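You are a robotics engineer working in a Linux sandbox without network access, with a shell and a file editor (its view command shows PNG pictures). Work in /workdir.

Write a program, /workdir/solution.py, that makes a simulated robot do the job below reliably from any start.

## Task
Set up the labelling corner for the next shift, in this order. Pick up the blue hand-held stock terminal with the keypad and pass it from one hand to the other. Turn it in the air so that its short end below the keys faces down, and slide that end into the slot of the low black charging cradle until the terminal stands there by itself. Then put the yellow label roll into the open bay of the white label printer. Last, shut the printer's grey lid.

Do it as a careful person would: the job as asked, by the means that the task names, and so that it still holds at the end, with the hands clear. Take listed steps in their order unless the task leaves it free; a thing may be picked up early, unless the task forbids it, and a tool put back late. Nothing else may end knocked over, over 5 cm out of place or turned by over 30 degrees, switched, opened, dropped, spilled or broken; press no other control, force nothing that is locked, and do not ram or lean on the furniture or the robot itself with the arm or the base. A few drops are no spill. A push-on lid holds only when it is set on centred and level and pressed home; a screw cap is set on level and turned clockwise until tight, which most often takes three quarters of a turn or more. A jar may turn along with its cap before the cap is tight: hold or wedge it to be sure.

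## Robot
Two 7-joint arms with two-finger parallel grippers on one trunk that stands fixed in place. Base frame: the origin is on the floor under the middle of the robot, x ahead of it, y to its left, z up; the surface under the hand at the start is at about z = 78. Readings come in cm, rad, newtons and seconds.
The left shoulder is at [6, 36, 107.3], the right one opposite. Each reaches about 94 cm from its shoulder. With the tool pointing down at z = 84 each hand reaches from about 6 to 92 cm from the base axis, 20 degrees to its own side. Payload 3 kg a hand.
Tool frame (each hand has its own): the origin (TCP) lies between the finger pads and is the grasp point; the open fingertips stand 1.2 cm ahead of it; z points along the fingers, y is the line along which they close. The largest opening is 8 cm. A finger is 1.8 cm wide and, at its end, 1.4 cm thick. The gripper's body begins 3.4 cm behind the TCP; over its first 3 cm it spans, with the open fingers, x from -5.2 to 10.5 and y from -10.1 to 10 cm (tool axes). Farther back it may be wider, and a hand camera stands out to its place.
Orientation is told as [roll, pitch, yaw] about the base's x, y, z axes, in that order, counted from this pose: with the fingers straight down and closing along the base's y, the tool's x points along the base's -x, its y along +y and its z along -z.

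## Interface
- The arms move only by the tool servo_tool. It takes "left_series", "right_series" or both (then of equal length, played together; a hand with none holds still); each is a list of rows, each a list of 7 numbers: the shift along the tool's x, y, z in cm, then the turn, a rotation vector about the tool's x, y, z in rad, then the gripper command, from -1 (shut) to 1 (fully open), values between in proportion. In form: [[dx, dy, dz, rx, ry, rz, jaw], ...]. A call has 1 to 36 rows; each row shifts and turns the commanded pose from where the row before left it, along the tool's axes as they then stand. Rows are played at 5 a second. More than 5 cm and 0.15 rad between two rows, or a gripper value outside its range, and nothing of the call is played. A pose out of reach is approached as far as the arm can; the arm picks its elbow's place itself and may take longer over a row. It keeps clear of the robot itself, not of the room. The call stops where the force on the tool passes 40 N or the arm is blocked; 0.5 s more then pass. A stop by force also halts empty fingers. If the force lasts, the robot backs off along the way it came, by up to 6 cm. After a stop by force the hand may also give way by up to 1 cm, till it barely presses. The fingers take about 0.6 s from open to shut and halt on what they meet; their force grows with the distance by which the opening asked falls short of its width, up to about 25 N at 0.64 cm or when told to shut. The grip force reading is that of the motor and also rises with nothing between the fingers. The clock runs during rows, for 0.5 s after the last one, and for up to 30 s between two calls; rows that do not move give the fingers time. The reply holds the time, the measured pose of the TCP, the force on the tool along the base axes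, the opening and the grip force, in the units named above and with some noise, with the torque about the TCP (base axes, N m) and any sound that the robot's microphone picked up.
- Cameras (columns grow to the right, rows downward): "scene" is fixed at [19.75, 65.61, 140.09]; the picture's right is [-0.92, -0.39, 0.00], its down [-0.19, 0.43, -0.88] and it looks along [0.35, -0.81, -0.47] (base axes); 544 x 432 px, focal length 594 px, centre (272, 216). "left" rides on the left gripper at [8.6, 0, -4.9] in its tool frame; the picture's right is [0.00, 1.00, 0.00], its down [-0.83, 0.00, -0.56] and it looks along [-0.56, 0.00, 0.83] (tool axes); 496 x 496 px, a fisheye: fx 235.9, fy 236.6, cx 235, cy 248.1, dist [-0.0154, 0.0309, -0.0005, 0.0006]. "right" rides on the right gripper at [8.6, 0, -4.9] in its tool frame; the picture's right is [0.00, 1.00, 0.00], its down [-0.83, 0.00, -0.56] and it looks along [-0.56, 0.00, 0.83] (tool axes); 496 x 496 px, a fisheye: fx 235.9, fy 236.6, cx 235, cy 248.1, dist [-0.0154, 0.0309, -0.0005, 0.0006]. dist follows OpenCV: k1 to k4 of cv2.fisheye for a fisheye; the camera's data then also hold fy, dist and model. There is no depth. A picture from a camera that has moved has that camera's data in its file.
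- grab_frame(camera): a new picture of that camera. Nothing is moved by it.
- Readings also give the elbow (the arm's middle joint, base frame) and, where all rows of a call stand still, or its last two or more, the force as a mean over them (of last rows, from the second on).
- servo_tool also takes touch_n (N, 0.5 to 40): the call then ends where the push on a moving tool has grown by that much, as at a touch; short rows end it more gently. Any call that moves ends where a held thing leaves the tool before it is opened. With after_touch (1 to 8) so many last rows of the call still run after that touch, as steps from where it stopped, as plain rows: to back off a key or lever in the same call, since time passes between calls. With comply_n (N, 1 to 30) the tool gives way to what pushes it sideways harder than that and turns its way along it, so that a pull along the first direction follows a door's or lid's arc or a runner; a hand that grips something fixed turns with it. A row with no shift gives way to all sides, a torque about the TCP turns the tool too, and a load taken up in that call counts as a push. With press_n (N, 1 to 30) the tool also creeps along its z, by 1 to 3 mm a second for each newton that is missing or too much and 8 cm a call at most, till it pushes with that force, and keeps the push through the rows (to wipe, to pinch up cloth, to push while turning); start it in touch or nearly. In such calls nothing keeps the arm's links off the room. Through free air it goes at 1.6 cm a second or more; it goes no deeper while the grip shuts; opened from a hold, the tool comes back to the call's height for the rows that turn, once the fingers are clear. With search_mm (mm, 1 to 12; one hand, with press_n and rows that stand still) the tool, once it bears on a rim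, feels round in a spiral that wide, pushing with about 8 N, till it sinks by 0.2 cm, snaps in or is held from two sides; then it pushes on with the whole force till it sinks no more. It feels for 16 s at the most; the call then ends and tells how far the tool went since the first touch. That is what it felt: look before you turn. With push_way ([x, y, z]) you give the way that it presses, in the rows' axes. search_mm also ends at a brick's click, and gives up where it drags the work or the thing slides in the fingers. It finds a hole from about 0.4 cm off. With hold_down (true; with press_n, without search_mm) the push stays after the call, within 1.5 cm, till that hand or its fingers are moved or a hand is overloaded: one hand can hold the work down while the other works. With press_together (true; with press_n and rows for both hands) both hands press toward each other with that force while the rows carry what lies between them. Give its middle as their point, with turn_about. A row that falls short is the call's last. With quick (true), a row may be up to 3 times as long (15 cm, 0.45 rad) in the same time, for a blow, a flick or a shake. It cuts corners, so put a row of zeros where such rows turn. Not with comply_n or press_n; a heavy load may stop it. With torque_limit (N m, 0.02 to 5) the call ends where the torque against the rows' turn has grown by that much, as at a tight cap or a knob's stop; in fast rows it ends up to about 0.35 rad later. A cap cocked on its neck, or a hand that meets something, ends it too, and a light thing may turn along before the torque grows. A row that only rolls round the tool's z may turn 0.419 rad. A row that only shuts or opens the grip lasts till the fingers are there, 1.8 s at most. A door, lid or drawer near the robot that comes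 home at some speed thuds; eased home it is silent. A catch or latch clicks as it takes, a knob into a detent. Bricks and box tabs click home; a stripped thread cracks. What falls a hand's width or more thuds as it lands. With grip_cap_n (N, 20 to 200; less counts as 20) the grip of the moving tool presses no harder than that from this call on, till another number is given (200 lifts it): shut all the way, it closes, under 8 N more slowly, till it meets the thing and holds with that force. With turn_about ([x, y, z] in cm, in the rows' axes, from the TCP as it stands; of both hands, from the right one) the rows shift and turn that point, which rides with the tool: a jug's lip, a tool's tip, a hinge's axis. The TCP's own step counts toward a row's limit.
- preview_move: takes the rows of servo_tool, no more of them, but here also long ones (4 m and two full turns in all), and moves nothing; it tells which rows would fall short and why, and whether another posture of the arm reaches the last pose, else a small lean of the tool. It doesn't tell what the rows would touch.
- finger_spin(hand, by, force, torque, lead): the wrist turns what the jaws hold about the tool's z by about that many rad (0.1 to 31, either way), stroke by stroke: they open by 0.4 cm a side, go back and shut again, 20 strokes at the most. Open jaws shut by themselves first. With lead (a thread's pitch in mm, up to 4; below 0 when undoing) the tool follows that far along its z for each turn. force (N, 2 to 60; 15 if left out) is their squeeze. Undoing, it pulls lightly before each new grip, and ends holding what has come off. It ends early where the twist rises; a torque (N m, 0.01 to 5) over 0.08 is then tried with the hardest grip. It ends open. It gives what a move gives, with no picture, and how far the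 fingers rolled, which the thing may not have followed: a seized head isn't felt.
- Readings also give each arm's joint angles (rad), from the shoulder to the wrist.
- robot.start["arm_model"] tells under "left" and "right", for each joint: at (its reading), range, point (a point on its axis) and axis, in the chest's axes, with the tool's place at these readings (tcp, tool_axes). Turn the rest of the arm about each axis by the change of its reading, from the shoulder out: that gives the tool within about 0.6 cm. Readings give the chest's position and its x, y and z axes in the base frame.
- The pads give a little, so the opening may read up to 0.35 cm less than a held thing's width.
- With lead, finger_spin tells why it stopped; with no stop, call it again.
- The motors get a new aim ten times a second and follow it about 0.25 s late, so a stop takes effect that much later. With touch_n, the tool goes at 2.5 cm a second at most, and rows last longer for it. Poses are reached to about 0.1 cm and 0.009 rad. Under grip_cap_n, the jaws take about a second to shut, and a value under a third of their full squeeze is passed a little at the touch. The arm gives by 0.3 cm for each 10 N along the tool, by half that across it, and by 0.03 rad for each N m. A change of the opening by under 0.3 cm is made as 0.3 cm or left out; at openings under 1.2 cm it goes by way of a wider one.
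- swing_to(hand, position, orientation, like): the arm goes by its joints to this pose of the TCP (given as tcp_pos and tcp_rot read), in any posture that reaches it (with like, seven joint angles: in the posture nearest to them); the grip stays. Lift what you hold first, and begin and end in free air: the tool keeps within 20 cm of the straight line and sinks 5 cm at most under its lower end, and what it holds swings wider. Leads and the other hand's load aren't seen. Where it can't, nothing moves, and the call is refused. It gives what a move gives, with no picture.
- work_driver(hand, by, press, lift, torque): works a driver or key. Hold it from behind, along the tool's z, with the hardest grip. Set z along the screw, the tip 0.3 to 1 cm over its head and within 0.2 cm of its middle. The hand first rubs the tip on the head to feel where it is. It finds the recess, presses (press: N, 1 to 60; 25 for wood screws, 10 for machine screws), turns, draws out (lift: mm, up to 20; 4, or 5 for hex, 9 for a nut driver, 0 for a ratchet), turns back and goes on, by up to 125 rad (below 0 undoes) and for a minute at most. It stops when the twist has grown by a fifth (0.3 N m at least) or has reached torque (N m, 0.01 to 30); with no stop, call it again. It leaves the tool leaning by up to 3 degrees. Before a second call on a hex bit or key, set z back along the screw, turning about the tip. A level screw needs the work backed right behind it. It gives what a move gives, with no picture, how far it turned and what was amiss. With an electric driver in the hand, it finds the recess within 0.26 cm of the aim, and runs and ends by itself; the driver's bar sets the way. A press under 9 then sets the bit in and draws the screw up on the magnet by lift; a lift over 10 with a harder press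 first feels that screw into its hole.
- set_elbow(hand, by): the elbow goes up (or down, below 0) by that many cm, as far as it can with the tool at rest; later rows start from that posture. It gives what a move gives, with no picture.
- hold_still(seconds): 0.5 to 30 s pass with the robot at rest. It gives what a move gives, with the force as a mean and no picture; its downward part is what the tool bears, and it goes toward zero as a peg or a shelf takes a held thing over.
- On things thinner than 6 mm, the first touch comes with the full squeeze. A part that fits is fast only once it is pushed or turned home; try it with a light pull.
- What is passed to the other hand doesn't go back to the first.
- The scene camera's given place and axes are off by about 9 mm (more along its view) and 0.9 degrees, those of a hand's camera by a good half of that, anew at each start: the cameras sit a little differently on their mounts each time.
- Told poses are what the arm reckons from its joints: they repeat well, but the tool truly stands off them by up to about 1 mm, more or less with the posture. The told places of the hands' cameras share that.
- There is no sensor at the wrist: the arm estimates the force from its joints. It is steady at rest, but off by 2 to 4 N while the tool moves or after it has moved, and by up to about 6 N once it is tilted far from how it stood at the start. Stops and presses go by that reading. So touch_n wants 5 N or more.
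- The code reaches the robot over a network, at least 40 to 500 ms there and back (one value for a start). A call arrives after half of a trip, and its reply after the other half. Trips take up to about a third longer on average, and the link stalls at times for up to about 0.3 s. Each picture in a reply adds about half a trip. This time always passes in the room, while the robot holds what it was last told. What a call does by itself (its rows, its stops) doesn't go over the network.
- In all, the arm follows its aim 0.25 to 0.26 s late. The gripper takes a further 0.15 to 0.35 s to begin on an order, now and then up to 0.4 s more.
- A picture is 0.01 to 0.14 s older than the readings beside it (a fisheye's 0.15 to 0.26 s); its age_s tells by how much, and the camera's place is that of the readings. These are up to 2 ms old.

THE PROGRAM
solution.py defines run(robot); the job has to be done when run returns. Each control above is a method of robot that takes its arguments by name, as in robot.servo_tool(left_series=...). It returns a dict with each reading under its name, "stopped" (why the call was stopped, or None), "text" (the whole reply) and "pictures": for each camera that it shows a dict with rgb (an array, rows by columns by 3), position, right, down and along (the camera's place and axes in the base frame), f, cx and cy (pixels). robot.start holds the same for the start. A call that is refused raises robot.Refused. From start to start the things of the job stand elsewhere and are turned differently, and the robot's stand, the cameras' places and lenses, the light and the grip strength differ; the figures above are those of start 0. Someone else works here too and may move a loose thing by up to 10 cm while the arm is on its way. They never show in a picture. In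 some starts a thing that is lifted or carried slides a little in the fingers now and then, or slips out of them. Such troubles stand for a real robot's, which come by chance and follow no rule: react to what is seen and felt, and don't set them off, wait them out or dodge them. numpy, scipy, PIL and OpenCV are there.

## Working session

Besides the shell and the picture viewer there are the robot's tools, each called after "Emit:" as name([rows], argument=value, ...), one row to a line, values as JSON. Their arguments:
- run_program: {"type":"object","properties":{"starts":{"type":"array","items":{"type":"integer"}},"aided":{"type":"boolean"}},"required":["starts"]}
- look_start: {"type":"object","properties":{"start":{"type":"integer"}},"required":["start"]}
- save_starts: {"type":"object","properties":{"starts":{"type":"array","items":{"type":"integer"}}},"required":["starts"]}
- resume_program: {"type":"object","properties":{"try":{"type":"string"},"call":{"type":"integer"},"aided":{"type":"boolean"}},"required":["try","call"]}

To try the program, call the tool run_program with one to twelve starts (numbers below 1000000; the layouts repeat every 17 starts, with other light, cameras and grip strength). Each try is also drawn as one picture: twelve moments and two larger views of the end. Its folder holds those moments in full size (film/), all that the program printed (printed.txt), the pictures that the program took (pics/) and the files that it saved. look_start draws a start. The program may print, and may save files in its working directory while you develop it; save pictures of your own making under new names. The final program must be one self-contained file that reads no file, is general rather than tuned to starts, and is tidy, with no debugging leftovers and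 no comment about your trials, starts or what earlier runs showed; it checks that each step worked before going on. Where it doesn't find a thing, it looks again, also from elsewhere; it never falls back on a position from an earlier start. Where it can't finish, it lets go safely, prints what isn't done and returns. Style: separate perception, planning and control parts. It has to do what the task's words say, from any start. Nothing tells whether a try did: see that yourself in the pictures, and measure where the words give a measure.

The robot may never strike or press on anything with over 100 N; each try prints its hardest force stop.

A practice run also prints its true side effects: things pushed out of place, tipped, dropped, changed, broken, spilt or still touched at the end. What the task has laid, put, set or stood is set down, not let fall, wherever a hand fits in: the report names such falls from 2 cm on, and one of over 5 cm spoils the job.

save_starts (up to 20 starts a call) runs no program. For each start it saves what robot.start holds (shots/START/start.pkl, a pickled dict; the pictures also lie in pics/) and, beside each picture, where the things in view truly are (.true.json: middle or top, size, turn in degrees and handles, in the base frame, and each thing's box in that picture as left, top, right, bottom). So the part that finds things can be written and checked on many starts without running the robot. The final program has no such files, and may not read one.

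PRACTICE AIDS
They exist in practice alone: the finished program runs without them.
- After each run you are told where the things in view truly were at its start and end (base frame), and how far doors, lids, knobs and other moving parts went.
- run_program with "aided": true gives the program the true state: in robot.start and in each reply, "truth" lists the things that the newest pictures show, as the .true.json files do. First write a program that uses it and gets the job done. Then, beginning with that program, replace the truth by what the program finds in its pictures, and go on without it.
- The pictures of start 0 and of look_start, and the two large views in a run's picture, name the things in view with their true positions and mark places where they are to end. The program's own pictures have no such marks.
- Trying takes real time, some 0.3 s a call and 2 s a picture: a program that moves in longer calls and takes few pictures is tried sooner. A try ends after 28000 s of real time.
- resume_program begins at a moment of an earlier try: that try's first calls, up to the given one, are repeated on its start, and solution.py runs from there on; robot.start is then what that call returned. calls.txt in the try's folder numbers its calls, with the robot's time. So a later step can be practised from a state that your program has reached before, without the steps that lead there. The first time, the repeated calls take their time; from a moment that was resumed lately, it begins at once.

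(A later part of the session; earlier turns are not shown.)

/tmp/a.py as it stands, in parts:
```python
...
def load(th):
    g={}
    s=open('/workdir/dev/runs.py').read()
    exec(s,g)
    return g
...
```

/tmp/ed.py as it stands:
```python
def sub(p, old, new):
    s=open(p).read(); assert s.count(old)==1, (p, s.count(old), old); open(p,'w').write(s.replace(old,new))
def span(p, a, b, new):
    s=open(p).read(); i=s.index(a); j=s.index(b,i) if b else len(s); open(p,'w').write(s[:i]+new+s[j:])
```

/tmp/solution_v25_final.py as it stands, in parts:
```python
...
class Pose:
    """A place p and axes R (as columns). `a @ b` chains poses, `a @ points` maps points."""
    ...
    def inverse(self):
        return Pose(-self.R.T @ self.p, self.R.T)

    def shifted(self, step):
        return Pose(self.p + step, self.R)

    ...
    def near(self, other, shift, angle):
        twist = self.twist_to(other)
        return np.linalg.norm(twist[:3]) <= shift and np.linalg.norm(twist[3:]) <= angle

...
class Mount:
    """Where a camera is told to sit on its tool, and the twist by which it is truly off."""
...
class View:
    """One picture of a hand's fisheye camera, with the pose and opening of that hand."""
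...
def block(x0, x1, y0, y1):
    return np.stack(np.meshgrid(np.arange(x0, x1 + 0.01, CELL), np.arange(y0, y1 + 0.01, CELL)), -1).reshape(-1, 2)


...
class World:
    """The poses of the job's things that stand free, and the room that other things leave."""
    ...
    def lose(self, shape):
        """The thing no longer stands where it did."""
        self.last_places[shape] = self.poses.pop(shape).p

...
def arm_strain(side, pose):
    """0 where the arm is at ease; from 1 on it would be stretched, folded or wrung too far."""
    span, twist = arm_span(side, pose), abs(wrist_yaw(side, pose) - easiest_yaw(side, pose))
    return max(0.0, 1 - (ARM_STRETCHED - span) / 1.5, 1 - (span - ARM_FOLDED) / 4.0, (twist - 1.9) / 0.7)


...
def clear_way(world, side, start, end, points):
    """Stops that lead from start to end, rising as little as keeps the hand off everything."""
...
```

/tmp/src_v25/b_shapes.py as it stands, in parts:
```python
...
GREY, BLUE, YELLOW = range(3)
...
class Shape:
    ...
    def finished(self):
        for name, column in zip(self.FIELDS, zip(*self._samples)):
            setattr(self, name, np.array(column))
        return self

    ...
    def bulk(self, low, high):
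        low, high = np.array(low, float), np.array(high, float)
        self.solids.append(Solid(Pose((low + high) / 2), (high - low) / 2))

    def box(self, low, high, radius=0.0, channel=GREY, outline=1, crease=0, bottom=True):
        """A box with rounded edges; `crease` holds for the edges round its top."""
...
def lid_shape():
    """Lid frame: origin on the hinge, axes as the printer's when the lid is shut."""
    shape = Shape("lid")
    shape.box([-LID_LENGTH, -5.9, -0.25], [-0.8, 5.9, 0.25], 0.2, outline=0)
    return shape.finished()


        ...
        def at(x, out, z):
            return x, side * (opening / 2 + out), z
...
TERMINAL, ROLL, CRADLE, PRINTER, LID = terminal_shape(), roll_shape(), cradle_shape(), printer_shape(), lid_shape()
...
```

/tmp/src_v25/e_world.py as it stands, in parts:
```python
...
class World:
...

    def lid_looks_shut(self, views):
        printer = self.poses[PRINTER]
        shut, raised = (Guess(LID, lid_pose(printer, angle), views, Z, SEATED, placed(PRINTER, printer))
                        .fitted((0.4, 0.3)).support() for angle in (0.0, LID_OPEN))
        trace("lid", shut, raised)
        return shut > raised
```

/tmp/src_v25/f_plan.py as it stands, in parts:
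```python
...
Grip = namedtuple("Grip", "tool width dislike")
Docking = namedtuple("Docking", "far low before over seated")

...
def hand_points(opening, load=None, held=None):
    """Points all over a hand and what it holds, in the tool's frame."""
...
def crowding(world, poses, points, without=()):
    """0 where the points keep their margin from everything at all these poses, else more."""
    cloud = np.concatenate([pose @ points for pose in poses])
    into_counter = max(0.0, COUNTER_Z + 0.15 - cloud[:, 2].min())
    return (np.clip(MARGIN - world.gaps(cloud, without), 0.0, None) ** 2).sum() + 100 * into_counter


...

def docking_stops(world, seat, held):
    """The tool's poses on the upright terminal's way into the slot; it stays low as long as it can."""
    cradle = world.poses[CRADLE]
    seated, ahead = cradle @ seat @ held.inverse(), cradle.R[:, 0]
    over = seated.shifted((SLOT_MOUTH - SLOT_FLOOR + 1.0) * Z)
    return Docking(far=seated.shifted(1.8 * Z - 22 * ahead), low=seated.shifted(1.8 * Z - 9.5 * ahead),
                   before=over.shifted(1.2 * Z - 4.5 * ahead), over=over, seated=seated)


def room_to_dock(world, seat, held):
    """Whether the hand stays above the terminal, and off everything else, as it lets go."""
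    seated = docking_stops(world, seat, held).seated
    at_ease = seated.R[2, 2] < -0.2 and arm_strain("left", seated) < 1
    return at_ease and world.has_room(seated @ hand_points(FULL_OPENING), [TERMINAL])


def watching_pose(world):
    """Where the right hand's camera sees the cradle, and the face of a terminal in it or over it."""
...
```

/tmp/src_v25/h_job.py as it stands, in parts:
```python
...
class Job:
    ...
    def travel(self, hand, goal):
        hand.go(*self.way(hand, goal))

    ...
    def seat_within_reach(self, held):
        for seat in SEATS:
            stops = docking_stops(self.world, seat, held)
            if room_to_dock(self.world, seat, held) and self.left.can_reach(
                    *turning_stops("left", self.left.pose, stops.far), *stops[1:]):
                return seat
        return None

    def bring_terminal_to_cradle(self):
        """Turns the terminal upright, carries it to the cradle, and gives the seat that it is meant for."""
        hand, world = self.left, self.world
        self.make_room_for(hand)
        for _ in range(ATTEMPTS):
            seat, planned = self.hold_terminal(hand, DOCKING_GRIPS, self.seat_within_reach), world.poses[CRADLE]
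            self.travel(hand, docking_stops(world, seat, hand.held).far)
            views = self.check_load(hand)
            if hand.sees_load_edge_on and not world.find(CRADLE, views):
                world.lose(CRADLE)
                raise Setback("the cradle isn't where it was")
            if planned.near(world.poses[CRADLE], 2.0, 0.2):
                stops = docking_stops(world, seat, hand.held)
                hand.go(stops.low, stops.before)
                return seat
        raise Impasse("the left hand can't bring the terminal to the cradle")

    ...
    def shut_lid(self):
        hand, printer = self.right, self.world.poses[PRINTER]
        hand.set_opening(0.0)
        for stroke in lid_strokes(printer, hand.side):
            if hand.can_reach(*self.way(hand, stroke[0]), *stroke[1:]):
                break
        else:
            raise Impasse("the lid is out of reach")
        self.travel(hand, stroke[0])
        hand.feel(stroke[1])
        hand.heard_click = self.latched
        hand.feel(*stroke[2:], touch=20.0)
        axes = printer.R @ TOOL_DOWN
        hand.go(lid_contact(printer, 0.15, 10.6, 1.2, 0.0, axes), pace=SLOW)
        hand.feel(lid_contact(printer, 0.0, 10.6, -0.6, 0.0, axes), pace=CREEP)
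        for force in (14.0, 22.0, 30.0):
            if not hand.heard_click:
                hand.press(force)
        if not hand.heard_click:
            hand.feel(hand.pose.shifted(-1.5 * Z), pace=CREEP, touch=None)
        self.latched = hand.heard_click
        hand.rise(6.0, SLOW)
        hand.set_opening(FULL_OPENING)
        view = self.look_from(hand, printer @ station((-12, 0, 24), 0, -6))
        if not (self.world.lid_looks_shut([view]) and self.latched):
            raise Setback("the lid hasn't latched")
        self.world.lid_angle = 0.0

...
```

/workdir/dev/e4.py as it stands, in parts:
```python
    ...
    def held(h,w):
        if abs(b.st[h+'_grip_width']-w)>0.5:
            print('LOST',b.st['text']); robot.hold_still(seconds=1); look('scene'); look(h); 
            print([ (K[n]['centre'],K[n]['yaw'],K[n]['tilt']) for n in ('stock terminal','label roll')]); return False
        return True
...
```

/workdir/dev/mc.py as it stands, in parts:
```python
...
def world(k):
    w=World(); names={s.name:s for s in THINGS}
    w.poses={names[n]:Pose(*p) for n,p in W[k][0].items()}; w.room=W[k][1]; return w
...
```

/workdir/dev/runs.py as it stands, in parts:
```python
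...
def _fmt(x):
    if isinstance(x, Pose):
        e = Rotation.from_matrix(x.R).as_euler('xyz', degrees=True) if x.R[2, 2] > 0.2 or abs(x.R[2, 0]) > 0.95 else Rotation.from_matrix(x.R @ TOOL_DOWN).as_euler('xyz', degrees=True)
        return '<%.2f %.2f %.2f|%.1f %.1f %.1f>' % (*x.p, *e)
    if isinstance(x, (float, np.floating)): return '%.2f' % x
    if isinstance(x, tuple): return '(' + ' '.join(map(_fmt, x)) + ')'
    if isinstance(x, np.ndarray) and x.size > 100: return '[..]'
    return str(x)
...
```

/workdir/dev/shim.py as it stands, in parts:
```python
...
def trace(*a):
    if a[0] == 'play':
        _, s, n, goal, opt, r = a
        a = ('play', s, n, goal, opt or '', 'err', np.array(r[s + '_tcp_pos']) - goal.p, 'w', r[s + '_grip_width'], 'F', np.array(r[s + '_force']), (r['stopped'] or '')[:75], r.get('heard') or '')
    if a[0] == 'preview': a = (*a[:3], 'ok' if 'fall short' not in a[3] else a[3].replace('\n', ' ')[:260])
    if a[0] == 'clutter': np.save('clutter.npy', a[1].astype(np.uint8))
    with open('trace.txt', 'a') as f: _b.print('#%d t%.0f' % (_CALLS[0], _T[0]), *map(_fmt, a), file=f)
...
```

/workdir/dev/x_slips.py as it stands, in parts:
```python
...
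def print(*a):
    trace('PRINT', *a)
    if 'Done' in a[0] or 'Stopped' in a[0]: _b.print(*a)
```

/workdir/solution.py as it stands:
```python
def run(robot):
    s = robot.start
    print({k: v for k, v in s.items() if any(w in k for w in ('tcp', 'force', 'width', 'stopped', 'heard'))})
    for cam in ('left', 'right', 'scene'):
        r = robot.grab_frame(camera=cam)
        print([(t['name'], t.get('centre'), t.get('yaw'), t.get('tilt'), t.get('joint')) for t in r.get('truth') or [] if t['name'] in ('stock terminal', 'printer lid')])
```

```bash
cd /workdir && cp /tmp/solution_v25_final.py solution.py; grep -h " lid [0-9]" runs/*/trace.txt | awk '{print $4, $5}' | sort | tr '\n' ';'; echo; cat src/c_fit.py
```

```text
0.68 0.65;0.73 0.67;0.75 0.67;0.76 0.65;0.79 0.56;0.80 0.67;0.81 0.65;0.82 0.52;0.82 0.60;0.82 0.61;0.82 0.63;0.83 0.64;0.83 0.65;0.84 0.63;0.85 0.43;0.85 0.56;0.85 0.63;0.85 0.64;0.85 0.64;0.85 0.66;0.85 0.68;0.86 0.62;0.86 0.65;0.86 0.65;0.86 0.69;0.86 0.70;0.86 0.72;0.87 0.45;0.87 0.49;0.87 0.60;0.87 0.61;0.87 0.64;0.87 0.65;0.87 0.68;0.87 0.69;0.88 0.44;0.88 0.63;0.88 0.69;0.88 0.70;0.88 0.77;0.89 0.60;0.89 0.66;0.89 0.66;0.89 0.66;0.89 0.66;0.89 0.67;0.89 0.67;0.89 0.70;0.90 0.44;0.90 0.64;0.90 0.66;0.91 0.31;0.91 0.60;0.91 0.61;0.91 0.64;0.91 0.67;0.91 0.68;0.91 0.68;0.91 0.75;0.92 0.66;0.92 0.69;0.93 0.50;0.93 0.67;0.94 0.62;0.94 0.66;0.94 0.67;0.94 0.68;0.94 0.69;0.95 0.48;0.95 0.67;1.50 [0.39;1.50 [0.44;1.50 [0.57;
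# ======================================================================================
# Perception: pictures, and fitting shapes to them
# ======================================================================================

PIXEL = 1 / 236
LENS_CIRCLE = 1.08
MOUNT_SPREAD = np.array([0.2, 0.2, 0.3, 0.007, 0.007, 0.007])
FAINTEST_EDGE = np.array([0.012, 0.008, 0.008])
ON_COUNTER = (3.0, 0.02, 0.5, 0.001)
PROPPED = (3.0, 1.5, 0.5, 0.3)
SEATED = (0.5, 0.5, 0.05, 0.05)
IN_FINGERS = (1.5, 0.1, 0.3, 0.01)
FEWEST_EDGES = 25


def ramp(value, none, full):
    return np.clip((value - none) / (full - none), 0.0, 1.0)


class Mount:
    """Where a camera is told to sit on its tool, and the twist by which it is truly off."""

    def __init__(self, picture, tool):
        left, _, right = np.linalg.svd(np.array([picture["right"], picture["down"], picture["along"]]).T)
        self.told = tool.inverse() @ Pose(picture["position"], left @ right)
        self.first, self.error = np.zeros(6), np.zeros(6)


class View:
    """One picture of a hand's fisheye camera, with the pose and opening of that hand."""

    def __init__(self, picture, mount, tool, opening):
        self.told = tool @ mount.told
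        self.mount, self.tool, self.gripper = mount, tool, gripper_shape(opening)
        self.focal = np.array([picture["f"], picture.get("fy", picture["f"])])
        self.centre = np.array([picture["cx"], picture["cy"]])
        self.lens = np.r_[np.array(picture["dist"])[::-1], 1.0]
        self.blinds = placed(self.gripper, tool)
        self.channels = self._channels(picture["rgb"])
        self.paints = self._paints(self.channels)
        self.bare = self._bare(self.channels)
        self.size = np.array(self.channels.shape[1::-1])

    @staticmethod
    def _channels(rgb):
        """Brightness, blueness and yellowness, with the bright grey surfaces taken as (1, 0, 0)."""
        colour = cv2.GaussianBlur(rgb.astype(np.float32), (0, 0), 0.7)
        pixels = colour[::4, ::4].reshape(-1, 3)
        level = pixels.min(1)
        white = np.median(pixels[level >= np.percentile(level, 75)], axis=0)
        red, green, blue = np.moveaxis(colour / np.maximum(white, 1.0), -1, 0)
        return np.dstack([(red + green + blue) / 3, blue - red, (red + green) / 2 - blue])

    @staticmethod
    def _paints(channels):
        """How well, from 0 to 1, each pixel passes for pale, blue, yellow and black."""
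        grey = channels[..., GREY]
        blue, yellow = channels[..., BLUE] / (grey + 0.1), channels[..., YELLOW] / (grey + 0.1)
        greenish = blue + yellow
        return np.dstack([ramp(grey, 0.35, 0.6) * ramp(np.abs(blue), 0.35, 0.2),
                          ramp(blue, 0.25, 0.42) * ramp(blue - 2 * greenish, 0.08, 0.2) * ramp(grey, 0.12, 0.25),
                          ramp(yellow - 2 * np.abs(greenish), 0.15, 0.4), ramp(grey, 0.35, 0.18)])

    @staticmethod
    def _bare(channels):
        """1 where the picture shows a wide, plain, pale surface such as the counter's."""
        level = np.log(channels[..., GREY] + 0.15)
        detail = np.abs(cv2.GaussianBlur(level, (0, 0), 1.2) - cv2.GaussianBlur(level, (0, 0), 2.6))
        grey, blue, _ = np.moveaxis(cv2.GaussianBlur(channels, (0, 0), 1.2), -1, 0)
        plain = (detail < 0.016) & (grey > 0.33) & (np.abs(blue) < 0.16 * (grey + 0.1))
        brush = cv2.getStructuringElement(cv2.MORPH_ELLIPSE, (13, 13))
        regions, _ = ndimage.label(cv2.morphologyEx(plain.astype(np.uint8), cv2.MORPH_OPEN, brush))
        wide = (np.bincount(regions.ravel()) > 2000)[regions] & (regions > 0)
        return cv2.dilate(wide.astype(np.float32), np.ones((5, 5), np.uint8))

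    @property
    def pose(self):
        return self.told.nudged(self.mount.error)

    def pixels(self, rays):
        """Where directions in the base frame show in the picture, and whether they do."""
        local = rays @ self.pose.R
        side = np.maximum(np.hypot(local[..., 0], local[..., 1]), 1e-9)
        angle = np.arctan2(side, local[..., 2])
        radius = angle * np.polyval(self.lens, np.minimum(angle, 1.6) ** 2)
        spot = local[..., :2] * (radius / side)[..., None] * self.focal + self.centre
        return spot, (angle < LENS_CIRCLE) & ((spot > 1) & (spot < self.size - 2)).all(-1)

    def rays(self, spots):
        flat = (np.asarray(spots, float) - self.centre) / self.focal
        radius = np.maximum(np.linalg.norm(flat, axis=-1), 1e-9)
        angle = radius
        for _ in range(6):
            angle = radius / np.polyval(self.lens, angle ** 2)
        local = np.concatenate([flat * (np.sin(angle) / radius)[..., None], np.cos(angle)[..., None]], -1)
        return local @ self.pose.R.T

    def along(self, rays, image=None):
        """The picture's values along a two-dimensional array of directions."""
        spot, inside = self.pixels(rays)
        spot = spot.astype(np.float32)
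        return cv2.remap(self.channels if image is None else image, spot[..., 0], spot[..., 1],
                         cv2.INTER_LINEAR), inside

    def at(self, points, image=None):
        """The picture's values at a two-dimensional array of points, and which of them it shows."""
        origin = self.pose.p
        rays = points - origin
        values, inside = self.along(rays, image)
        hidden = ray_hits(self.blinds, origin, rays.reshape(-1, 3), 0.0, 1.0, 0.3)
        return values, inside & ~hidden.reshape(inside.shape)


Edges = namedtuple("Edges", "index point across channel sign")
Matches = namedtuple("Matches", "index point normal weight")


def visible_edges(shape, pose, view, hiders):
    """The edge samples that the view should show, each with the direction across its edge."""
    eye = pose.inverse() @ view.pose.p
    sight = unit(shape.point - eye)
    across = unit(np.cross(shape.tangent, sight))
    facing_a, facing_b = dot(shape.a, sight) < 0, dot(shape.b, sight) < 0
    corner, mark = shape.kind == CORNER, shape.kind == MARK
    crease = corner & facing_a & facing_b
    outline = (corner & (facing_a != facing_b)) | (shape.kind == BARREL)
    outward = np.where(mark[:, None], shape.b, np.where(crease[:, None], shape.b - shape.a, shape.a + shape.b))
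    across *= np.where((dot(across, outward) < 0) & (shape.kind != BARREL), -1, 1)[:, None]
    # A round edge shows its outline where the line of sight grazes it.
    square = shape.point - eye - dot(shape.point - eye, shape.tangent)[:, None] * shape.tangent
    graze = np.minimum(shape.radius / np.maximum(np.linalg.norm(square, axis=1), 1e-9), 0.9)[:, None] * outline[:, None]
    across = across * np.sqrt(1 - graze ** 2) - unit(square) * graze
    point = shape.point + shape.radius[:, None] * np.where(crease[:, None], unit(shape.a + shape.b), across)
    channel, sign = shape.channel.copy(), np.where(crease, shape.crease, shape.outline)

    # The rim of a coloured thing's pale end stands out by its brightness only.
    pale_end = outline & corner & facing_a & (shape.crease > 0)
    channel[pale_end], sign[pale_end] = GREY, 0
    # Against the thing itself an outline may be lighter or darker.
    ray, distance = unit(point - eye), np.linalg.norm(point - eye, axis=1)
    sign[outline & ray_hits(shape.solids, eye, unit(point + 0.35 * across - eye), 0.0, 1e3, 0.0)] = 0

    shown = outline | (crease & (shape.crease != 0)) | (mark & (dot(shape.a, sight) < -0.26))
    shown &= np.abs(dot(shape.tangent, sight)) < 0.96
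    if shape is not view.gripper:
        shown &= ~ray_hits(shape.solids, eye, ray, 0.0, distance, -0.1 - 0.3 * shape.radius[corner].max())
        shown &= ~ray_hits(view.blinds + hiders, view.pose.p, ray @ pose.R.T, 0.0, distance - 0.3, 0.2)
    shown &= view.pixels(ray @ pose.R.T)[1]
    return Edges(np.flatnonzero(shown), pose @ point[shown], across[shown] @ pose.R.T, channel[shown], sign[shown])


def match_edges(shape, pose, view, reach, hiders):
    """Looks up to `reach` cm to both sides of every expected edge for the one in the picture.

    A match is a plane through the camera in which the point should lie; weight 0 means none.
    """
    edges = visible_edges(shape, pose, view, hiders)
    count = len(edges.index)
    if count == 0:
        return Matches(edges.index, edges.point, edges.across, np.zeros(0))
    sight = edges.point - view.pose.p
    span = np.maximum(reach / np.linalg.norm(sight, axis=1), 3 * PIXEL)
    sight = unit(sight)
    across = unit(edges.across - dot(edges.across, sight)[:, None] * sight)
    steps = np.linspace(-1, 1, 31)
    rays = sight[:, None] + (span[:, None] * steps)[..., None] * across[:, None]
    beside = 1.2 * PIXEL * np.cross(sight, across)[:, None]
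    values, inside = view.along(rays)
    values = (values + view.along(rays + beside)[0] + view.along(rays - beside)[0]) / 3
    rows = np.arange(count)
    profile = ndimage.gaussian_filter1d(values[rows, :, edges.channel], 1.0, axis=1, mode="nearest")
    stride = span * (steps[1] - steps[0])
    slope = np.gradient(profile, axis=1) / np.minimum(stride / PIXEL, 1.0)[:, None]
    slope = np.where(edges.sign[:, None] == 0, np.abs(slope), slope * edges.sign[:, None])
    before, here, after = slope[:, :-2], slope[:, 1:-1], slope[:, 2:]
    peaks = (here >= before) & (here > after) & inside[:, 1:-1] & (here > FAINTEST_EDGE[edges.channel, None])
    merit = np.where(peaks, here * np.exp(-1.5 * steps[1:-1] ** 2), 0.0)
    best = merit.argmax(1)
    before, here, after = before[rows, best], here[rows, best], after[rows, best]
    fine = np.clip(0.5 * (after - before) / np.maximum(2 * here - before - after, 1e-9), -0.5, 0.5)
    offset = span * steps[1:-1][best] + fine * stride
    weight = np.where(merit[rows, best] > 0, np.minimum(here / (4 * FAINTEST_EDGE[edges.channel]), 1.0), 0.0)
    return Matches(edges.index, edges.point, unit(across - offset[:, None] * sight), weight)


class Guess:
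    """A thing's pose while it is being fitted to some views.

    It lies on a plane with the given normal; `leeway` tells how far it may slide, lift, turn
    and tip there. `hiders` are the solids that may stand in front of it.
    """

    def __init__(self, shape, pose, views, normal, leeway, hiders=()):
        self.shape, self.pose, self.first, self.views, self.hiders = shape, pose, pose, views, list(hiders)
        self.normal = normal
        along = np.outer(normal @ pose.R, normal @ pose.R)
        slide, lift, spin, tip = np.array(leeway) ** -2.0
        self.stiffness = block_diag(slide * (np.eye(3) - along) + lift * along,
                                    tip * (np.eye(3) - along) + spin * along)
        if shape is ROLL:
            self.stiffness[5, 5] += 1e8

    def matches(self, reach):
        return [(view, match_edges(self.shape, self.pose, view, reach, self.hiders)) for view in self.views]

    def rival(self, pose, leeway):
        return Guess(self.shape, pose, self.views, self.normal, leeway, self.hiders)

    def tally(self):
        """How many edges the pictures show where the guess has them, and how many they should."""
        seen = expected = 0
        for view, found in self.matches(0.4):
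            sight = found.point - view.pose.p
            slack = np.maximum(1.3 * PIXEL * np.linalg.norm(sight, axis=1), 0.15)
            seen += np.sum((np.abs(dot(found.normal, sight)) < slack) * np.minimum(2 * found.weight, 1.0))
            expected += len(found.index)
        return seen, expected

    def support(self):
        seen, expected = self.tally()
        return seen / max(expected, FEWEST_EDGES)

    def evidence(self):
        """The edges that speak for the guess, less those that speak against it."""
        seen, expected = self.tally()
        return 2 * seen - expected

    def fitted(self, reaches=(1.2, 0.8, 0.5, 0.3, 0.3)):
        fit([self], reaches)
        return self


def fit(guesses, reaches, mounts=()):
    """Moves the guesses, and the cameras' mounts where given, onto the pictures' edges."""
    slot = {item: slice(6 * i, 6 * i + 6) for i, item in enumerate([*guesses, *mounts])}
    stiffness = block_diag(*[guess.stiffness for guess in guesses], *[np.diag(MOUNT_SPREAD ** -2.0)] * len(mounts))
    for reach in reaches:
        blocks = []
        for guess in guesses:
            for view, found in guess.matches(reach):
                camera, axes = view.pose, guess.pose.R
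                sight = found.point - camera.p
                distance = np.linalg.norm(sight, axis=1)
                pull = found.normal / distance[:, None]
                jacobian = np.zeros((len(distance), len(stiffness)))
                jacobian[:, slot[guess]] = np.hstack([pull @ axes, np.cross(found.point - guess.pose.p, pull) @ axes])
                if view.mount in mounts:
                    jacobian[:, slot[view.mount]] = -np.hstack([pull @ camera.R, np.cross(sight, pull) @ camera.R])
                blocks.append((jacobian, dot(pull, sight), found.weight / (PIXEL ** 2 + (0.1 / distance) ** 2),
                               np.maximum(0.25 * reach / distance, 0.8 * PIXEL)))
        jacobian, error, weight, tolerance = (np.concatenate(part) for part in zip(*blocks))
        strayed = np.concatenate([guess.first.twist_to(guess.pose) for guess in guesses]
                                 + [mount.error - mount.first for mount in mounts])
        step = np.zeros(len(stiffness))
        for _ in range(5):
            weighted = jacobian.T * (weight / (1 + ((error + jacobian @ step) / tolerance) ** 2))
            step = -np.linalg.solve(weighted @ jacobian + stiffness, weighted @ error + stiffness @ strayed)
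        for guess in guesses:
            guess.pose = guess.pose.nudged(step[slot[guess]])
        for mount in mounts:
            mount.error = mount.error + step[slot[mount]]


def seat_camera(views):
    """Finds roughly how a camera sits on its mount from where its own open fingers show."""
    mount = views[0].mount
    mount.error = np.zeros(6)
    edges = [visible_edges(view.gripper, view.tool, view, []) for view in views]
    best = np.zeros(3)
    for span in (1.4, 0.25):
        steps = np.linspace(-span, span, 15)
        shifts = best + np.stack(np.meshgrid(steps, steps, 1.5 * steps), -1).reshape(-1, 3)
        merit = 0.0
        for view, edge in zip(views, edges):
            sight = edge.point - view.told.p - (shifts @ view.told.R.T)[:, None]
            outer, inner = (view.along(sight + side * edge.across)[0][..., GREY] for side in (0.12, -0.12))
            change = outer - inner
            merit += np.where(edge.sign == 0, 0.5 * np.abs(change), change * edge.sign).clip(-0.25, 0.25).sum(1)
        best = shifts[merit.argmax()]
    mount.first = mount.error = np.r_[best, np.zeros(3)]
```

```bash
cd /workdir && python - <<'E'
import cv2,numpy as np
fs=['runs/027_start1011/pics/155_right.png','runs/027_start1011/pics/177_right.png','runs/027_start1017/pics/150_right.png','runs/027_start1017/pics/171_right.png']
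cv2.imwrite('/tmp/lid.png',np.hstack([cv2.imread(f)[100:420,80:400] for f in fs]))
E
```

```text
(no output)
```

View /tmp/lid.png

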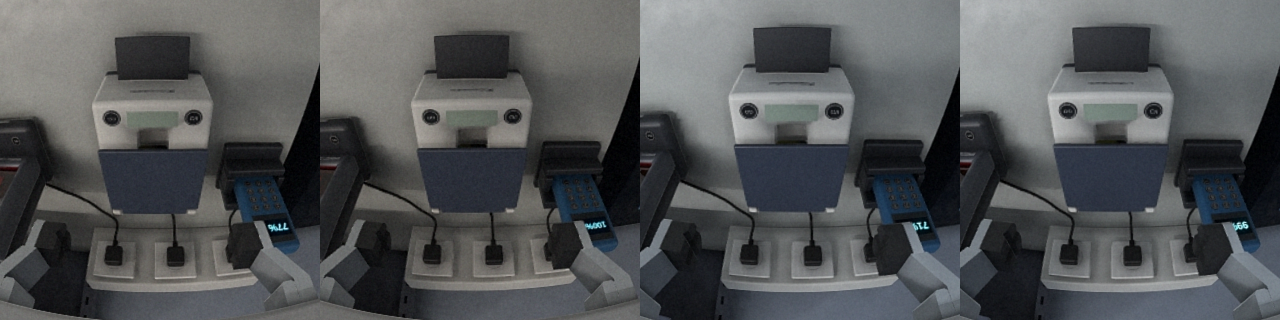

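```bash
cd /workdir && grep -n "def pose_in_hand" -A22 src/d_find.py; grep -h "in hand" runs/02[03]*/trace.txt | head -3; grep -v TRUE runs/015_start25/trace.txt | sed -n '/^#8[0-9] /p' | cut -c1-230; ls -d runs/01[3-9]* | tr '\n' ' '; for r in 015_start25 016* 017*; do grep -h "far=" runs/$r/solution.py; done | sort | uniq -c
```

```text
166:def pose_in_hand(shape, views, expected, hiders):
167-    """Where a held thing is in the frame of the first view's tool.
168-
169-    It may have slid between the pads, and one that they only just hold may also hang askew.
170-    """
171-    tool, hiders = views[0].tool, hiders + views[0].blinds
172-    best, best_merit = expected, 0.65 * SURE[shape]
173-    for angle, z, x in product((0.0, -0.2, 0.2, -0.45, 0.45, -0.8, 0.8), (0, 1.5, 3, -1.5), (0, 1.5, -1.5, 3, -3)):
174-        start = tool.nudged([x, 0, z, 0, angle, 0]) @ expected
175-        guess = Guess(shape, start, views, tool.R[:, 1], IN_FINGERS, hiders).fitted((1.0, 0.6, 0.4, 0.3, 0.2))
176-        found, support = tool.inverse() @ guess.pose, guess.support()
177-        spin = rotvec_of(found.R @ expected.R.T)[1]
178-        flush = Pose([found.p[0], expected.p[1], found.p[2]], turn(spin * Y) @ expected.R)
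179-        if len(views) == 1 or support < 0.9 or found.near(flush, 0.2, 0.02):
180-            found = flush
181-        merit = support - (0.0 if found.near(expected, 0.7, 0.1) else 0.12)
182-        if merit > best_merit:
183-            best, best_merit = found, merit
184-        if merit > SURE[shape]:
185-            break
186-    trace("in hand", shape.name, len(views), best_merit, expected.twist_to(best))
187-    return best
188-
#39 t63 in hand terminal 1 0.90 [-0.03  0.    0.07  0.    0.    0.  ]
#45 t71 in hand terminal 1 0.82 [ 0.    0.    0.01  0.   -0.    0.  ]
#48 t76 in hand terminal 1 0.91 [-0.    0.   -0.01  0.    0.    0.  ]
#80 t120 play right 4 <37.99 -8.63 96.30|0.0 -25.2 89.9>  err [-0.03  0.11 -0.04] w 8.02 F [ 0.   0.6 -0.3]  
#81 t123 play right 10 <42.00 -28.00 112.00|0.0 0.0 20.0>  err [-0.03 -0.04  0.04] w 8.02 F [-1.2  0.8  0.1]  
#82 t123 preview left <74.91 9.92 92.59|0.1 -0.0 -90.1> ok
#83 t128 play left 21 <52.91 9.97 92.86|0.1 -0.0 -90.1>  err [ 0.14 -0.02  0.56] w 2.39 F [-1.4  1.1  8.1]  
#84 t129 play left 1 <52.91 9.97 92.86|0.1 -0.0 -90.1>  err [0.12 0.   0.46] w 2.39 F [-0.4  2.1 16.9]  
#86 t130 follow cradle 1 0.83 <75.19 9.90 77.89|-0.0 -0.1 0.0>
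#87 t133 play left 10 <70.67 9.90 98.28|0.1 -0.0 -90.0>  err [-0.35 -0.   -1.11] w 0.00 F [-0.5 -0.8 -1.6] stopped in row 10 (left hand): the held thing left the tool; the commanded  
#87 t133 PRINT Setback: the terminal slipped out of the left hand; trying again.
#88 t133 preview right <42.00 -28.00 112.00|0.0 0.0 20.0> ok
#89 t138 swing right <42.00 -27.96 111.96|0.0 0.1 19.7> [ 0.15 -0.59  0.06  2.51  0.04  1.22 -0.15]
runs/013_start10 runs/013_start12 runs/013_start14 runs/013_start7 runs/014_start17 runs/014_start18 runs/014_start19 runs/014_start20 runs/014_start21 runs/014_start22 runs/014_start23 runs/014_start24 runs/015_start19 runs/015_start25 runs/015_start26 runs/015_start27 runs/015_start28 runs/015_start29 runs/015_start30 runs/015_start31 runs/015_start32 runs/015_start33 runs/016_start25 runs/017_start25 runs/018_start28 runs/018_start34 runs/018_start35 runs/018_start36 runs/018_start37 runs/018_start38 runs/018_start39 runs/018_start40 runs/019_start41 runs/019_start45 runs/019_start48 runs/019_start56       1     return Docking(far=seated.shifted(0.3 * Z - 22 * ahead), low=seated.shifted(0.3 * Z - 9.5 * ahead),
      2     return Docking(far=seated.shifted(1.8 * Z - 22 * ahead), low=seated.shifted(1.8 * Z - 9.5 * ahead),
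```

```bash
cd /workdir && cat /tmp/ed.py; grep -n "^PALE\|PALE" src/*.py | head -5; cat > /tmp/lidtest.py <<'E'
import sys,glob,json,cv2,numpy as np
sys.path.insert(0,'/workdir')
import solution as S
from solution import *
def view_of(f):
    d=json.load(open(f[:-3]+'json')); d['rgb']=cv2.imread(f)[...,::-1]
    tool=Pose((0,0,500))
    m=Mount(d,tool); return View(d,m,tool,8.0)
shift={7:(5,0),8:(0,-5),13:(5,5),15:(5,5)}
rows=[]
for r in sorted(glob.glob('/workdir/runs/02[03567]_*')):
    s=int(r.split('start')[-1]); 
    if 'Done' not in open(r+'/printed.txt').read(): continue
    dx,dy=shift.get(s%17,(0,0)); printer=Pose((69.75+dx,-1+dy,78))
    out=[]
    for f in sorted(glob.glob(r+'/pics/*_right.png'))[-2:]:
        v=view_of(f)
        def grey(x0,x1):
            spots=np.stack(np.meshgrid(np.linspace(x0,x1,20),np.linspace(-5.5,5.5,23),BAY_RIM+0.5),-1)[:,:,0]
            val,shown=v.at(printer@spots); return val[...,GREY][shown]
        lid,front=grey(-4.5,4.0),grey(-10.5,-7)
        out+=[np.percentile(lid,80)/np.median(front), len(lid)/460]
    rows.append(out); 
rows=np.array(rows); np.set_printoptions(precision=2,suppress=True,linewidth=200)
print('before',np.sort(rows[:,0])); print('after',np.sort(rows[:,2])); print(rows[:,1].min(),rows[:,3].min())
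E
python /tmp/lidtest.py
```

```text
def sub(p, old, new):
    s=open(p).read(); assert s.count(old)==1, (p, s.count(old), old); open(p,'w').write(s.replace(old,new))
def span(p, a, b, new):
    s=open(p).read(); i=s.index(a); j=s.index(b,i) if b else len(s); open(p,'w').write(s[:i]+new+s[j:])
src/d_find.py:5:PALE, BLACK = 0, 3
src/d_find.py:41:          Swatch(7.0, block(-1, 1, -3, 3), PALE, False), Swatch(1.2, block(-1, 1, -3, 3), PALE, False)]
src/d_find.py:46:                                       Swatch(2.4, block(3, 7, -3, 3), PALE, False),
src/d_find.py:56:        Rest(Pose(3.1 * Z), [0.0], [Swatch(0.7, disc(0, 2.8), YELLOW, True), Swatch(6.2, disc(1.7, 2.7), PALE, True),
src/d_find.py:57:                                    Swatch(6.2, disc(0, 0.8), PALE, False)]),
before [0.44 0.45 0.86 0.91 1.05 1.05 1.06 1.06 1.07 1.08 1.09 1.09 1.09 1.1  1.1  1.1  1.1  1.11 1.12 1.12 1.13 1.13 1.15 1.15 1.16 1.16 1.16 1.16 1.16 1.16 1.17 1.17 1.17 1.18 1.19 1.2  1.2  1.2  1.21
 1.22]
after [0.41 0.41 0.41 0.41 0.41 0.42 0.42 0.42 0.42 0.42 0.43 0.43 0.43 0.43 0.43 0.43 0.43 0.44 0.44 0.44 0.44 0.44 0.44 0.44 0.44 0.44 0.44 0.45 0.45 0.45 0.45 0.45 0.45 0.45 0.45 0.46 0.46 0.46 0.46
 0.48]
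1.0 1.0
```

```bash
cd /workdir && sed -n 1,40p src/d_find.py; grep -n "LID\b\|SEATED" src/*.py; cat dev/x_drop.py dev/x_slips.py
```

```text
# ======================================================================================
# Perception: finding things on the counter
# ======================================================================================

PALE, BLACK = 0, 3
CELL = 0.5
MAP_X, MAP_Y = np.arange(10.0, 100.0, CELL), np.arange(-55.0, 40.0, CELL)
# The support above which a fit is beyond doubt, and the part of it that makes a fit likely.
SURE = {TERMINAL: 0.78, ROLL: 0.78, PRINTER: 0.72, CRADLE: 0.6}
LIKELY = 0.85
# How far from its last place a thing is sought that someone may have moved.
FARTHEST_MOVE = 13.0

# A patch of colour that a thing shows from above: its height, its spots (x, y), the paint, and
# whether the spots have that paint or lack it.
Swatch = namedtuple("Swatch", "height spots paint present")
# One way to rest on the counter: the thing's pose at yaw 0, the yaws that differ, and its look.
Rest = namedtuple("Rest", "pose yaws swatches")


def block(x0, x1, y0, y1):
    return np.stack(np.meshgrid(np.arange(x0, x1 + 0.01, CELL), np.arange(y0, y1 + 0.01, CELL)), -1).reshape(-1, 2)


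def frame(x, y):
    spots = block(-x, x, -y, y)
    return spots[(np.abs(spots) > [x - 0.3, y - 0.3]).any(1)]


def disc(inner, outer, centres=((0.0, 0.0),)):
    spots = block(-8, 8, -8, 8)
    radius = np.linalg.norm(spots, axis=1)
    return np.concatenate([spots[(radius >= inner) & (radius <= outer)] + centre for centre in centres])


ALL_YAWS = np.radians(np.arange(0.0, 360.0, 7.5))
PRINTER_KEYS = ((-9.5, -4.0), (-9.5, 4.0))
ON_EDGE = [Swatch(7.0, block(-7, 7, -0.5, 0.5), BLUE, True), Swatch(3.5, block(-7, 7, -0.5, 0.5), BLUE, True),
           Swatch(7.0, frame(9.5, 2.5), BLUE, False)]
ON_END = [Swatch(15.5, block(-0.5, 0.5, -3, 3), BLUE, True), Swatch(15.5, frame(3.0, 5.5), BLUE, False),
src/b_shapes.py:144:TERMINAL, ROLL, CRADLE, PRINTER, LID = terminal_shape(), roll_shape(), cradle_shape(), printer_shape(), lid_shape()
src/c_fit.py:11:SEATED = (0.5, 0.5, 0.05, 0.05)
src/e_world.py:32:            poses[LID] = lid_pose(poses[PRINTER], self.lid_angle)
src/e_world.py:162:            guess = Guess(TERMINAL, cradle @ seat, views, Z, SEATED, self.solids([TERMINAL])).fitted()
src/e_world.py:184:        shut, raised = (Guess(LID, lid_pose(printer, angle), views, Z, SEATED, placed(PRINTER, printer))

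_lower = Job.lower_roll
def _lower2(self, hand):
    if getattr(self, 'dropped', False): return _lower(self, hand)
    self.dropped = True
    low, before, over, bottom = loading_stops(self.world, hand.held, 0.5)
    mode = int(abs(self.world.last_places[ROLL][1]) * 1000) % 1 + MODES.get(round(self.roll0[0]), 0)
    self.travel(hand, low); hand.go(before)
    if mode == 1: hand.go(before.shifted(7.5 * X))
    if mode == 2: hand.go(Pose(before.p + [-6, -6, -5], turn(0.9 * Y) @ before.R))
    if mode == 3: hand.go(Pose(before.p + [-8, -3, -3], turn(0.5 * Z) @ turn(-0.9 * Y) @ before.R))
    print('dropping, mode', mode)
    hand.set_opening(7.6); hand.set_opening(0.0)
    raise Slip('injected')
Job.lower_roll = _lower2
_survey = Job.survey
def _survey2(self):
    _survey(self); self.roll0 = self.world.poses[ROLL].p
Job.survey = _survey2
MODES = {32: 0, 29: 1, 45: 2, 59: 3}

import random as _random
_R = _random.SystemRandom(); _LEFT = {'terminal': 3, 'label roll': 1}
_play = Hand._play
def _play2(self, poses, **options):
    if self.load and not options and len(poses) > 4 and _LEFT[self.load.name] and not self.partner.load and _R.random() < 0.55:
        _LEFT[self.load.name] -= 1
        k = _R.randrange(1, len(poses) - 1)
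        rows = self._rows(poses[:k + 2])
        for row in rows[k:]: row[6] = min(1.0, 2 * (self.load_width + 1.5) / 8 - 1)
        rows += [[0] * 6 + [rows[-1][6]]] * 2
        self.robot.servo_tool(**{f"{self.side}_series": rows[:36]})
        reply = self.robot.servo_tool(**{f"{self.side}_series": [[0] * 6 + [-1]] * 5})
        trace('INJECT', self.side, self.load.name, poses[k])
        self._note(reply)
        return False
    return _play(self, poses, **options)
Hand._play = _play2
def print(*a):
    trace('PRINT', *a)
    if 'Done' in a[0] or 'Stopped' in a[0]: _b.print(*a)
```

```bash
cd /workdir && cp -r src /tmp/src_v25b && python - <<'E'
import sys; sys.path.insert(0,'/tmp')
from ed import sub, span
span('src/e_world.py','    def lid_looks_shut(self, views):',None,'''    def lid_looks_shut(self, view):
        """Whether the dark lid hides the bay, which is otherwise as pale as the printer's front."""
        def brightness(x0, x1):
            spots = np.insert(block(x0, x1, -5.5, 5.5), 2, HINGE[2], axis=1)
            values, shown = view.at(self.poses[PRINTER] @ spots[None])
            return values[shown, GREY]

        bay, front = brightness(-4.5, 4.0), brightness(-10.5, -7.0)
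        trace("lid", np.percentile(bay, 80) / np.median(front))
        return len(bay) > 0 and len(front) > 0 and np.percentile(bay, 80) < 0.65 * np.median(front)


''')
sub('src/h_job.py','self.world.lid_looks_shut([view])','self.world.lid_looks_shut(view)')
sub('src/b_shapes.py','''    shape.box([-LID_LENGTH, -5.9, -0.25], [-0.8, 5.9, 0.25], 0.2, outline=0)
    return shape.finished()''','''    shape.bulk([-LID_LENGTH, -5.9, -0.25], [-0.8, 5.9, 0.25])
    return shape''')
sub('src/f_plan.py','"far low before over seated"','"upright far low before over seated"')
span('src/f_plan.py','def docking_stops(','def room_to_dock(','''def docking_stops(world, seat, held):
    """The tool's poses on the terminal's way into the slot.

    It is turned upright well away from the counter's edge, which runs close by the cradle, and
    then stays low as long as it can.
    """
    cradle = world.poses[CRADLE]
    seated, ahead = cradle @ seat @ held.inverse(), cradle.R[:, 0]
    over = seated.shifted((SLOT_MOUTH - SLOT_FLOOR + 1.0) * Z)
    far = seated.shifted(1.8 * Z - 22 * ahead)
    inner = far.shifted(cradle.R @ [-6.0, -9.0 * np.sign(cradle.p[1]), 0.0])
    roomy = crowding(world, [inner], hand_points(FULL_OPENING, TERMINAL, held), [TERMINAL]) < 2.0
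    return Docking(upright=inner if roomy else far, far=far, low=seated.shifted(1.8 * Z - 9.5 * ahead),
                   before=over.shifted(1.2 * Z - 4.5 * ahead), over=over, seated=seated)


''')
sub('src/h_job.py','self.left.pose, stops.far), *stops[1:]','self.left.pose, stops.upright), *stops[1:]')
sub('src/h_job.py','''            self.travel(hand, docking_stops(world, seat, hand.held).far)
''','''            stops = docking_stops(world, seat, hand.held)
            self.travel(hand, stops.upright)
            self.travel(hand, stops.far)
''')
E
tail -c 300 src/e_world.py | cat -A | tail -4; tail -c 100 /tmp/src_v25b/e_world.py | cat -A | tail -4; ./build.sh dev; cat dev/mc.py | head -40; ls /tmp/worlds.pkl
```

```text
        trace("lid", np.percentile(bay, 80) / np.median(front))$
        return len(bay) > 0 and len(front) > 0 and np.percentile(bay, 80) < 0.65 * np.median(front)$
$
$
        trace("lid", shut, raised)$
        return shut > raised$
$
$
1958 solution.py
exec(open('/workdir/dev/runs.py').read())
from multiprocessing import Pool
import time
W=pickle.load(open('/tmp/worlds.pkl','rb'))
def world(k):
    w=World(); names={s.name:s for s in THINGS}
    w.poses={names[n]:Pose(*p) for n,p in W[k][0].items()}; w.room=W[k][1]; return w
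def suits(w,side,held):
    if side=='right': return bool(meetings(w,held))
    return any(room_to_dock(w,s,held) for s in SEATS)
def direct(w,side):
    grips=PASSING_GRIPS if side=='right' else DOCKING_GRIPS
    for g in ranked_grips(w,side,TERMINAL,grips)[:20]:
        if suits(w,side,g.tool.inverse()): return g
def trial(a):
    k,seed=a; rng=np.random.default_rng(seed*17+k); w=world(k); side=('right','left')[seed%2]
    off=w.poses[TERMINAL].p-[44.75,3,79.2]
    while True:
        r=rng.choice(5,p=[.45,.3,.1,.1,.05])
        x,y=(rng.uniform(36,52),rng.uniform(-10,10)) if side=='right' else (rng.uniform(36,66),rng.uniform(-8,18))
        pose=Pose([x+off[0],y+off[1],COUNTER_Z],turn(rng.uniform(0,6.28)*Z))@RESTS[TERMINAL][r].pose
        if (w.gaps(pose@body_points(TERMINAL),[TERMINAL])[1:]>0.1).all(): break
    w.poses[TERMINAL]=pose; grips=PASSING_GRIPS if side=='right' else DOCKING_GRIPS
    info=f'L{k} {side} rest{r} {_fmt(pose)}'
    for n in range(3):
        if direct(w,side): return n,info
        gs=ranked_grips(w,side,TERMINAL,ANY_GRIPS)
        if not gs: return 'nogrip',info
        held=gs[0].tool.inverse(); aw=w.poses[TERMINAL]; w.lose(TERMINAL)
        if suits(w,side,held): return n,info
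        t=time.time()
        places=laying_places(w,side,TERMINAL,held)[:40]
        for i,l in enumerate(places):
            if not l.near(aw,3,.3) and ranked_grips(w.supposing(TERMINAL,l),side,TERMINAL,grips): break
        else: l=places[0]; i='none'
        info+=f' -> #{i} {_fmt(l)} ({time.time()-t:.0f}s)'
        w.poses[TERMINAL]=l
    return 'loop',info
if __name__=='__main__':
    N=int(sys.argv[1]); Ls=[int(x) for x in sys.argv[2:]] or range(17)
/tmp/worlds.pkl
```

```bash
cd /workdir && cat > /tmp/roomy.py <<'E'
exec(open('/workdir/dev/runs.py').read())
W=pickle.load(open('/tmp/worlds.pkl','rb'))
for k in range(17):
    w=World(); names={s.name:s for s in THINGS}
    w.poses={names[n]:Pose(*p) for n,p in W[k][0].items()}; w.room=W[k][1]
    t=w.poses[TERMINAL]; w.lose(TERMINAL); res=[]
    for g in DOCKING_GRIPS:
        held=g.tool.inverse()
        for s in SEATS:
            if room_to_dock(w,s,held):
                st=docking_stops(w,s,held); res.append((not st.upright.near(st.far,1,1), arm_strain('left',st.upright)))
    res=np.array(res)
    # the usual second carry: picked flat in the open with the best docking grip
    g=DOCKING_GRIPS[0]; held=g.tool.inverse(); start=(Pose([42,4,79.2])@g.tool).shifted(4.5*Z)
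    st=docking_stops(w,SEATS[0],held); pts=hand_points(7,TERMINAL,held)
    way=clear_way(w,'left',start,st.upright,pts); way2=clear_way(w,'left',st.upright,st.far,pts)
    print(k,len(res),'inner %.2f strain %.2f'%(res[:,0].mean(),res[:,1].max()),[_fmt(p) for p in way],[round(p.p[2],1) for p in way2])
E
python /tmp/roomy.py | cut -c1-260
```

```text
0 124 inner 0.90 strain 0.00 ['<46.60 4.00 84.20|0.0 38.0 0.0>', '<46.43 5.94 93.82|0.0 -52.1 -0.0>', '<46.43 5.94 93.82|0.0 -52.1 -0.0>'] [np.float64(93.8), np.float64(93.8), np.float64(93.8)]
1 124 inner 0.90 strain 0.00 ['<46.60 4.00 84.20|0.0 38.0 0.0>', '<46.44 6.04 93.85|-0.0 -52.1 -0.0>', '<46.44 6.04 93.85|-0.0 -52.1 -0.0>'] [np.float64(93.9), np.float64(93.9), np.float64(93.9)]
2 124 inner 0.87 strain 0.00 ['<46.60 4.00 84.20|0.0 38.0 0.0>', '<46.48 5.98 93.89|-0.0 -52.1 0.0>', '<46.48 5.98 93.89|-0.0 -52.1 0.0>'] [np.float64(93.9), np.float64(93.9), np.float64(93.9)]
3 122 inner 0.90 strain 0.00 ['<46.60 4.00 84.20|0.0 38.0 0.0>', '<46.49 5.97 93.84|-0.0 -52.1 0.1>', '<46.49 5.97 93.84|-0.0 -52.1 0.1>'] [np.float64(93.8), np.float64(93.8), np.float64(93.8)]
4 124 inner 0.87 strain 0.00 ['<46.60 4.00 84.20|0.0 38.0 0.0>', '<46.43 5.97 93.84|-0.0 -52.1 -0.0>', '<46.43 5.97 93.84|-0.0 -52.1 -0.0>'] [np.float64(93.8), np.float64(93.8), np.float64(93.8)]
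5 124 inner 0.90 strain 0.00 ['<46.60 4.00 84.20|0.0 38.0 0.0>', '<46.41 6.04 93.83|-0.1 -52.1 0.0>', '<46.41 6.04 93.83|-0.1 -52.1 0.0>'] [np.float64(93.8), np.float64(93.8), np.float64(93.8)]
6 124 inner 0.90 strain 0.00 ['<46.60 4.00 84.20|0.0 38.0 0.0>', '<46.43 6.03 93.89|-0.1 -52.1 -0.0>', '<46.43 6.03 93.89|-0.1 -52.1 -0.0>'] [np.float64(93.9), np.float64(93.9), np.float64(93.9)]
7 122 inner 0.90 strain 0.00 ['<46.60 4.00 84.20|0.0 38.0 0.0>', '<51.36 5.96 93.86|-0.0 -52.0 -0.0>', '<51.36 5.96 93.86|-0.0 -52.0 -0.0>'] [np.float64(93.9), np.float64(93.9), np.float64(93.9)]
8 122 inner 0.90 strain 0.00 ['<46.60 4.00 84.20|0.0 38.0 0.0>', '<46.39 0.97 93.82|-0.0 -52.1 -0.1>', '<46.39 0.97 93.82|-0.0 -52.1 -0.1>'] [np.float64(93.8), np.float64(93.8), np.float64(93.8)]
9 122 inner 0.70 strain 0.00 ['<46.60 4.00 84.20|0.0 38.0 0.0>', '<46.52 5.94 93.89|-0.0 -52.1 0.1>', '<46.52 5.94 93.89|-0.0 -52.1 0.1>'] [np.float64(97.9), np.float64(97.9), np.float64(93.9)]
10 122 inner 0.80 strain 0.00 ['<46.60 4.00 84.20|0.0 38.0 0.0>', '<46.47 6.00 93.96|-0.0 -52.0 -0.2>', '<46.47 6.00 93.96|-0.0 -52.0 -0.2>'] [np.float64(101.0), np.float64(101.0), np.float64(94.0)]
11 122 inner 0.90 strain 0.00 ['<46.60 4.00 94.20|0.0 38.0 0.0>', '<46.45 5.99 94.20|-0.0 -52.1 -0.1>', '<46.45 5.99 93.84|-0.0 -52.1 -0.1>'] [np.float64(93.8), np.float64(93.8), np.float64(93.8)]
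12 124 inner 0.81 strain 0.00 ['<46.60 4.00 84.20|0.0 38.0 0.0>', '<46.45 5.94 93.84|-0.0 -52.1 0.1>', '<46.45 5.94 93.84|-0.0 -52.1 0.1>'] [np.float64(93.8), np.float64(93.8), np.float64(93.8)]
13 122 inner 0.70 strain 0.00 ['<46.60 4.00 84.20|0.0 38.0 0.0>', '<51.47 10.99 93.88|-0.0 -52.0 -0.0>', '<51.47 10.99 93.88|-0.0 -52.0 -0.0>'] [np.float64(103.9), np.float64(103.9), np.float64(93.9)]
14 124 inner 0.90 strain 0.00 ['<46.60 4.00 84.20|0.0 38.0 0.0>', '<46.44 6.03 93.84|-0.0 -52.1 0.0>', '<46.44 6.03 93.84|-0.0 -52.1 0.0>'] [np.float64(93.8), np.float64(93.8), np.float64(93.8)]
15 122 inner 0.80 strain 0.00 ['<46.60 4.00 84.20|0.0 38.0 0.0>', '<51.46 10.91 93.89|0.0 -52.0 0.0>', '<51.46 10.91 93.89|0.0 -52.0 0.0>'] [np.float64(93.9), np.float64(93.9), np.float64(93.9)]
16 122 inner 0.90 strain 0.00 ['<46.60 4.00 84.20|0.0 38.0 0.0>', '<46.47 5.94 93.91|-0.0 -52.0 0.0>', '<46.47 5.94 93.91|-0.0 -52.0 0.0>'] [np.float64(93.9), np.float64(93.9), np.float64(93.9)]
```

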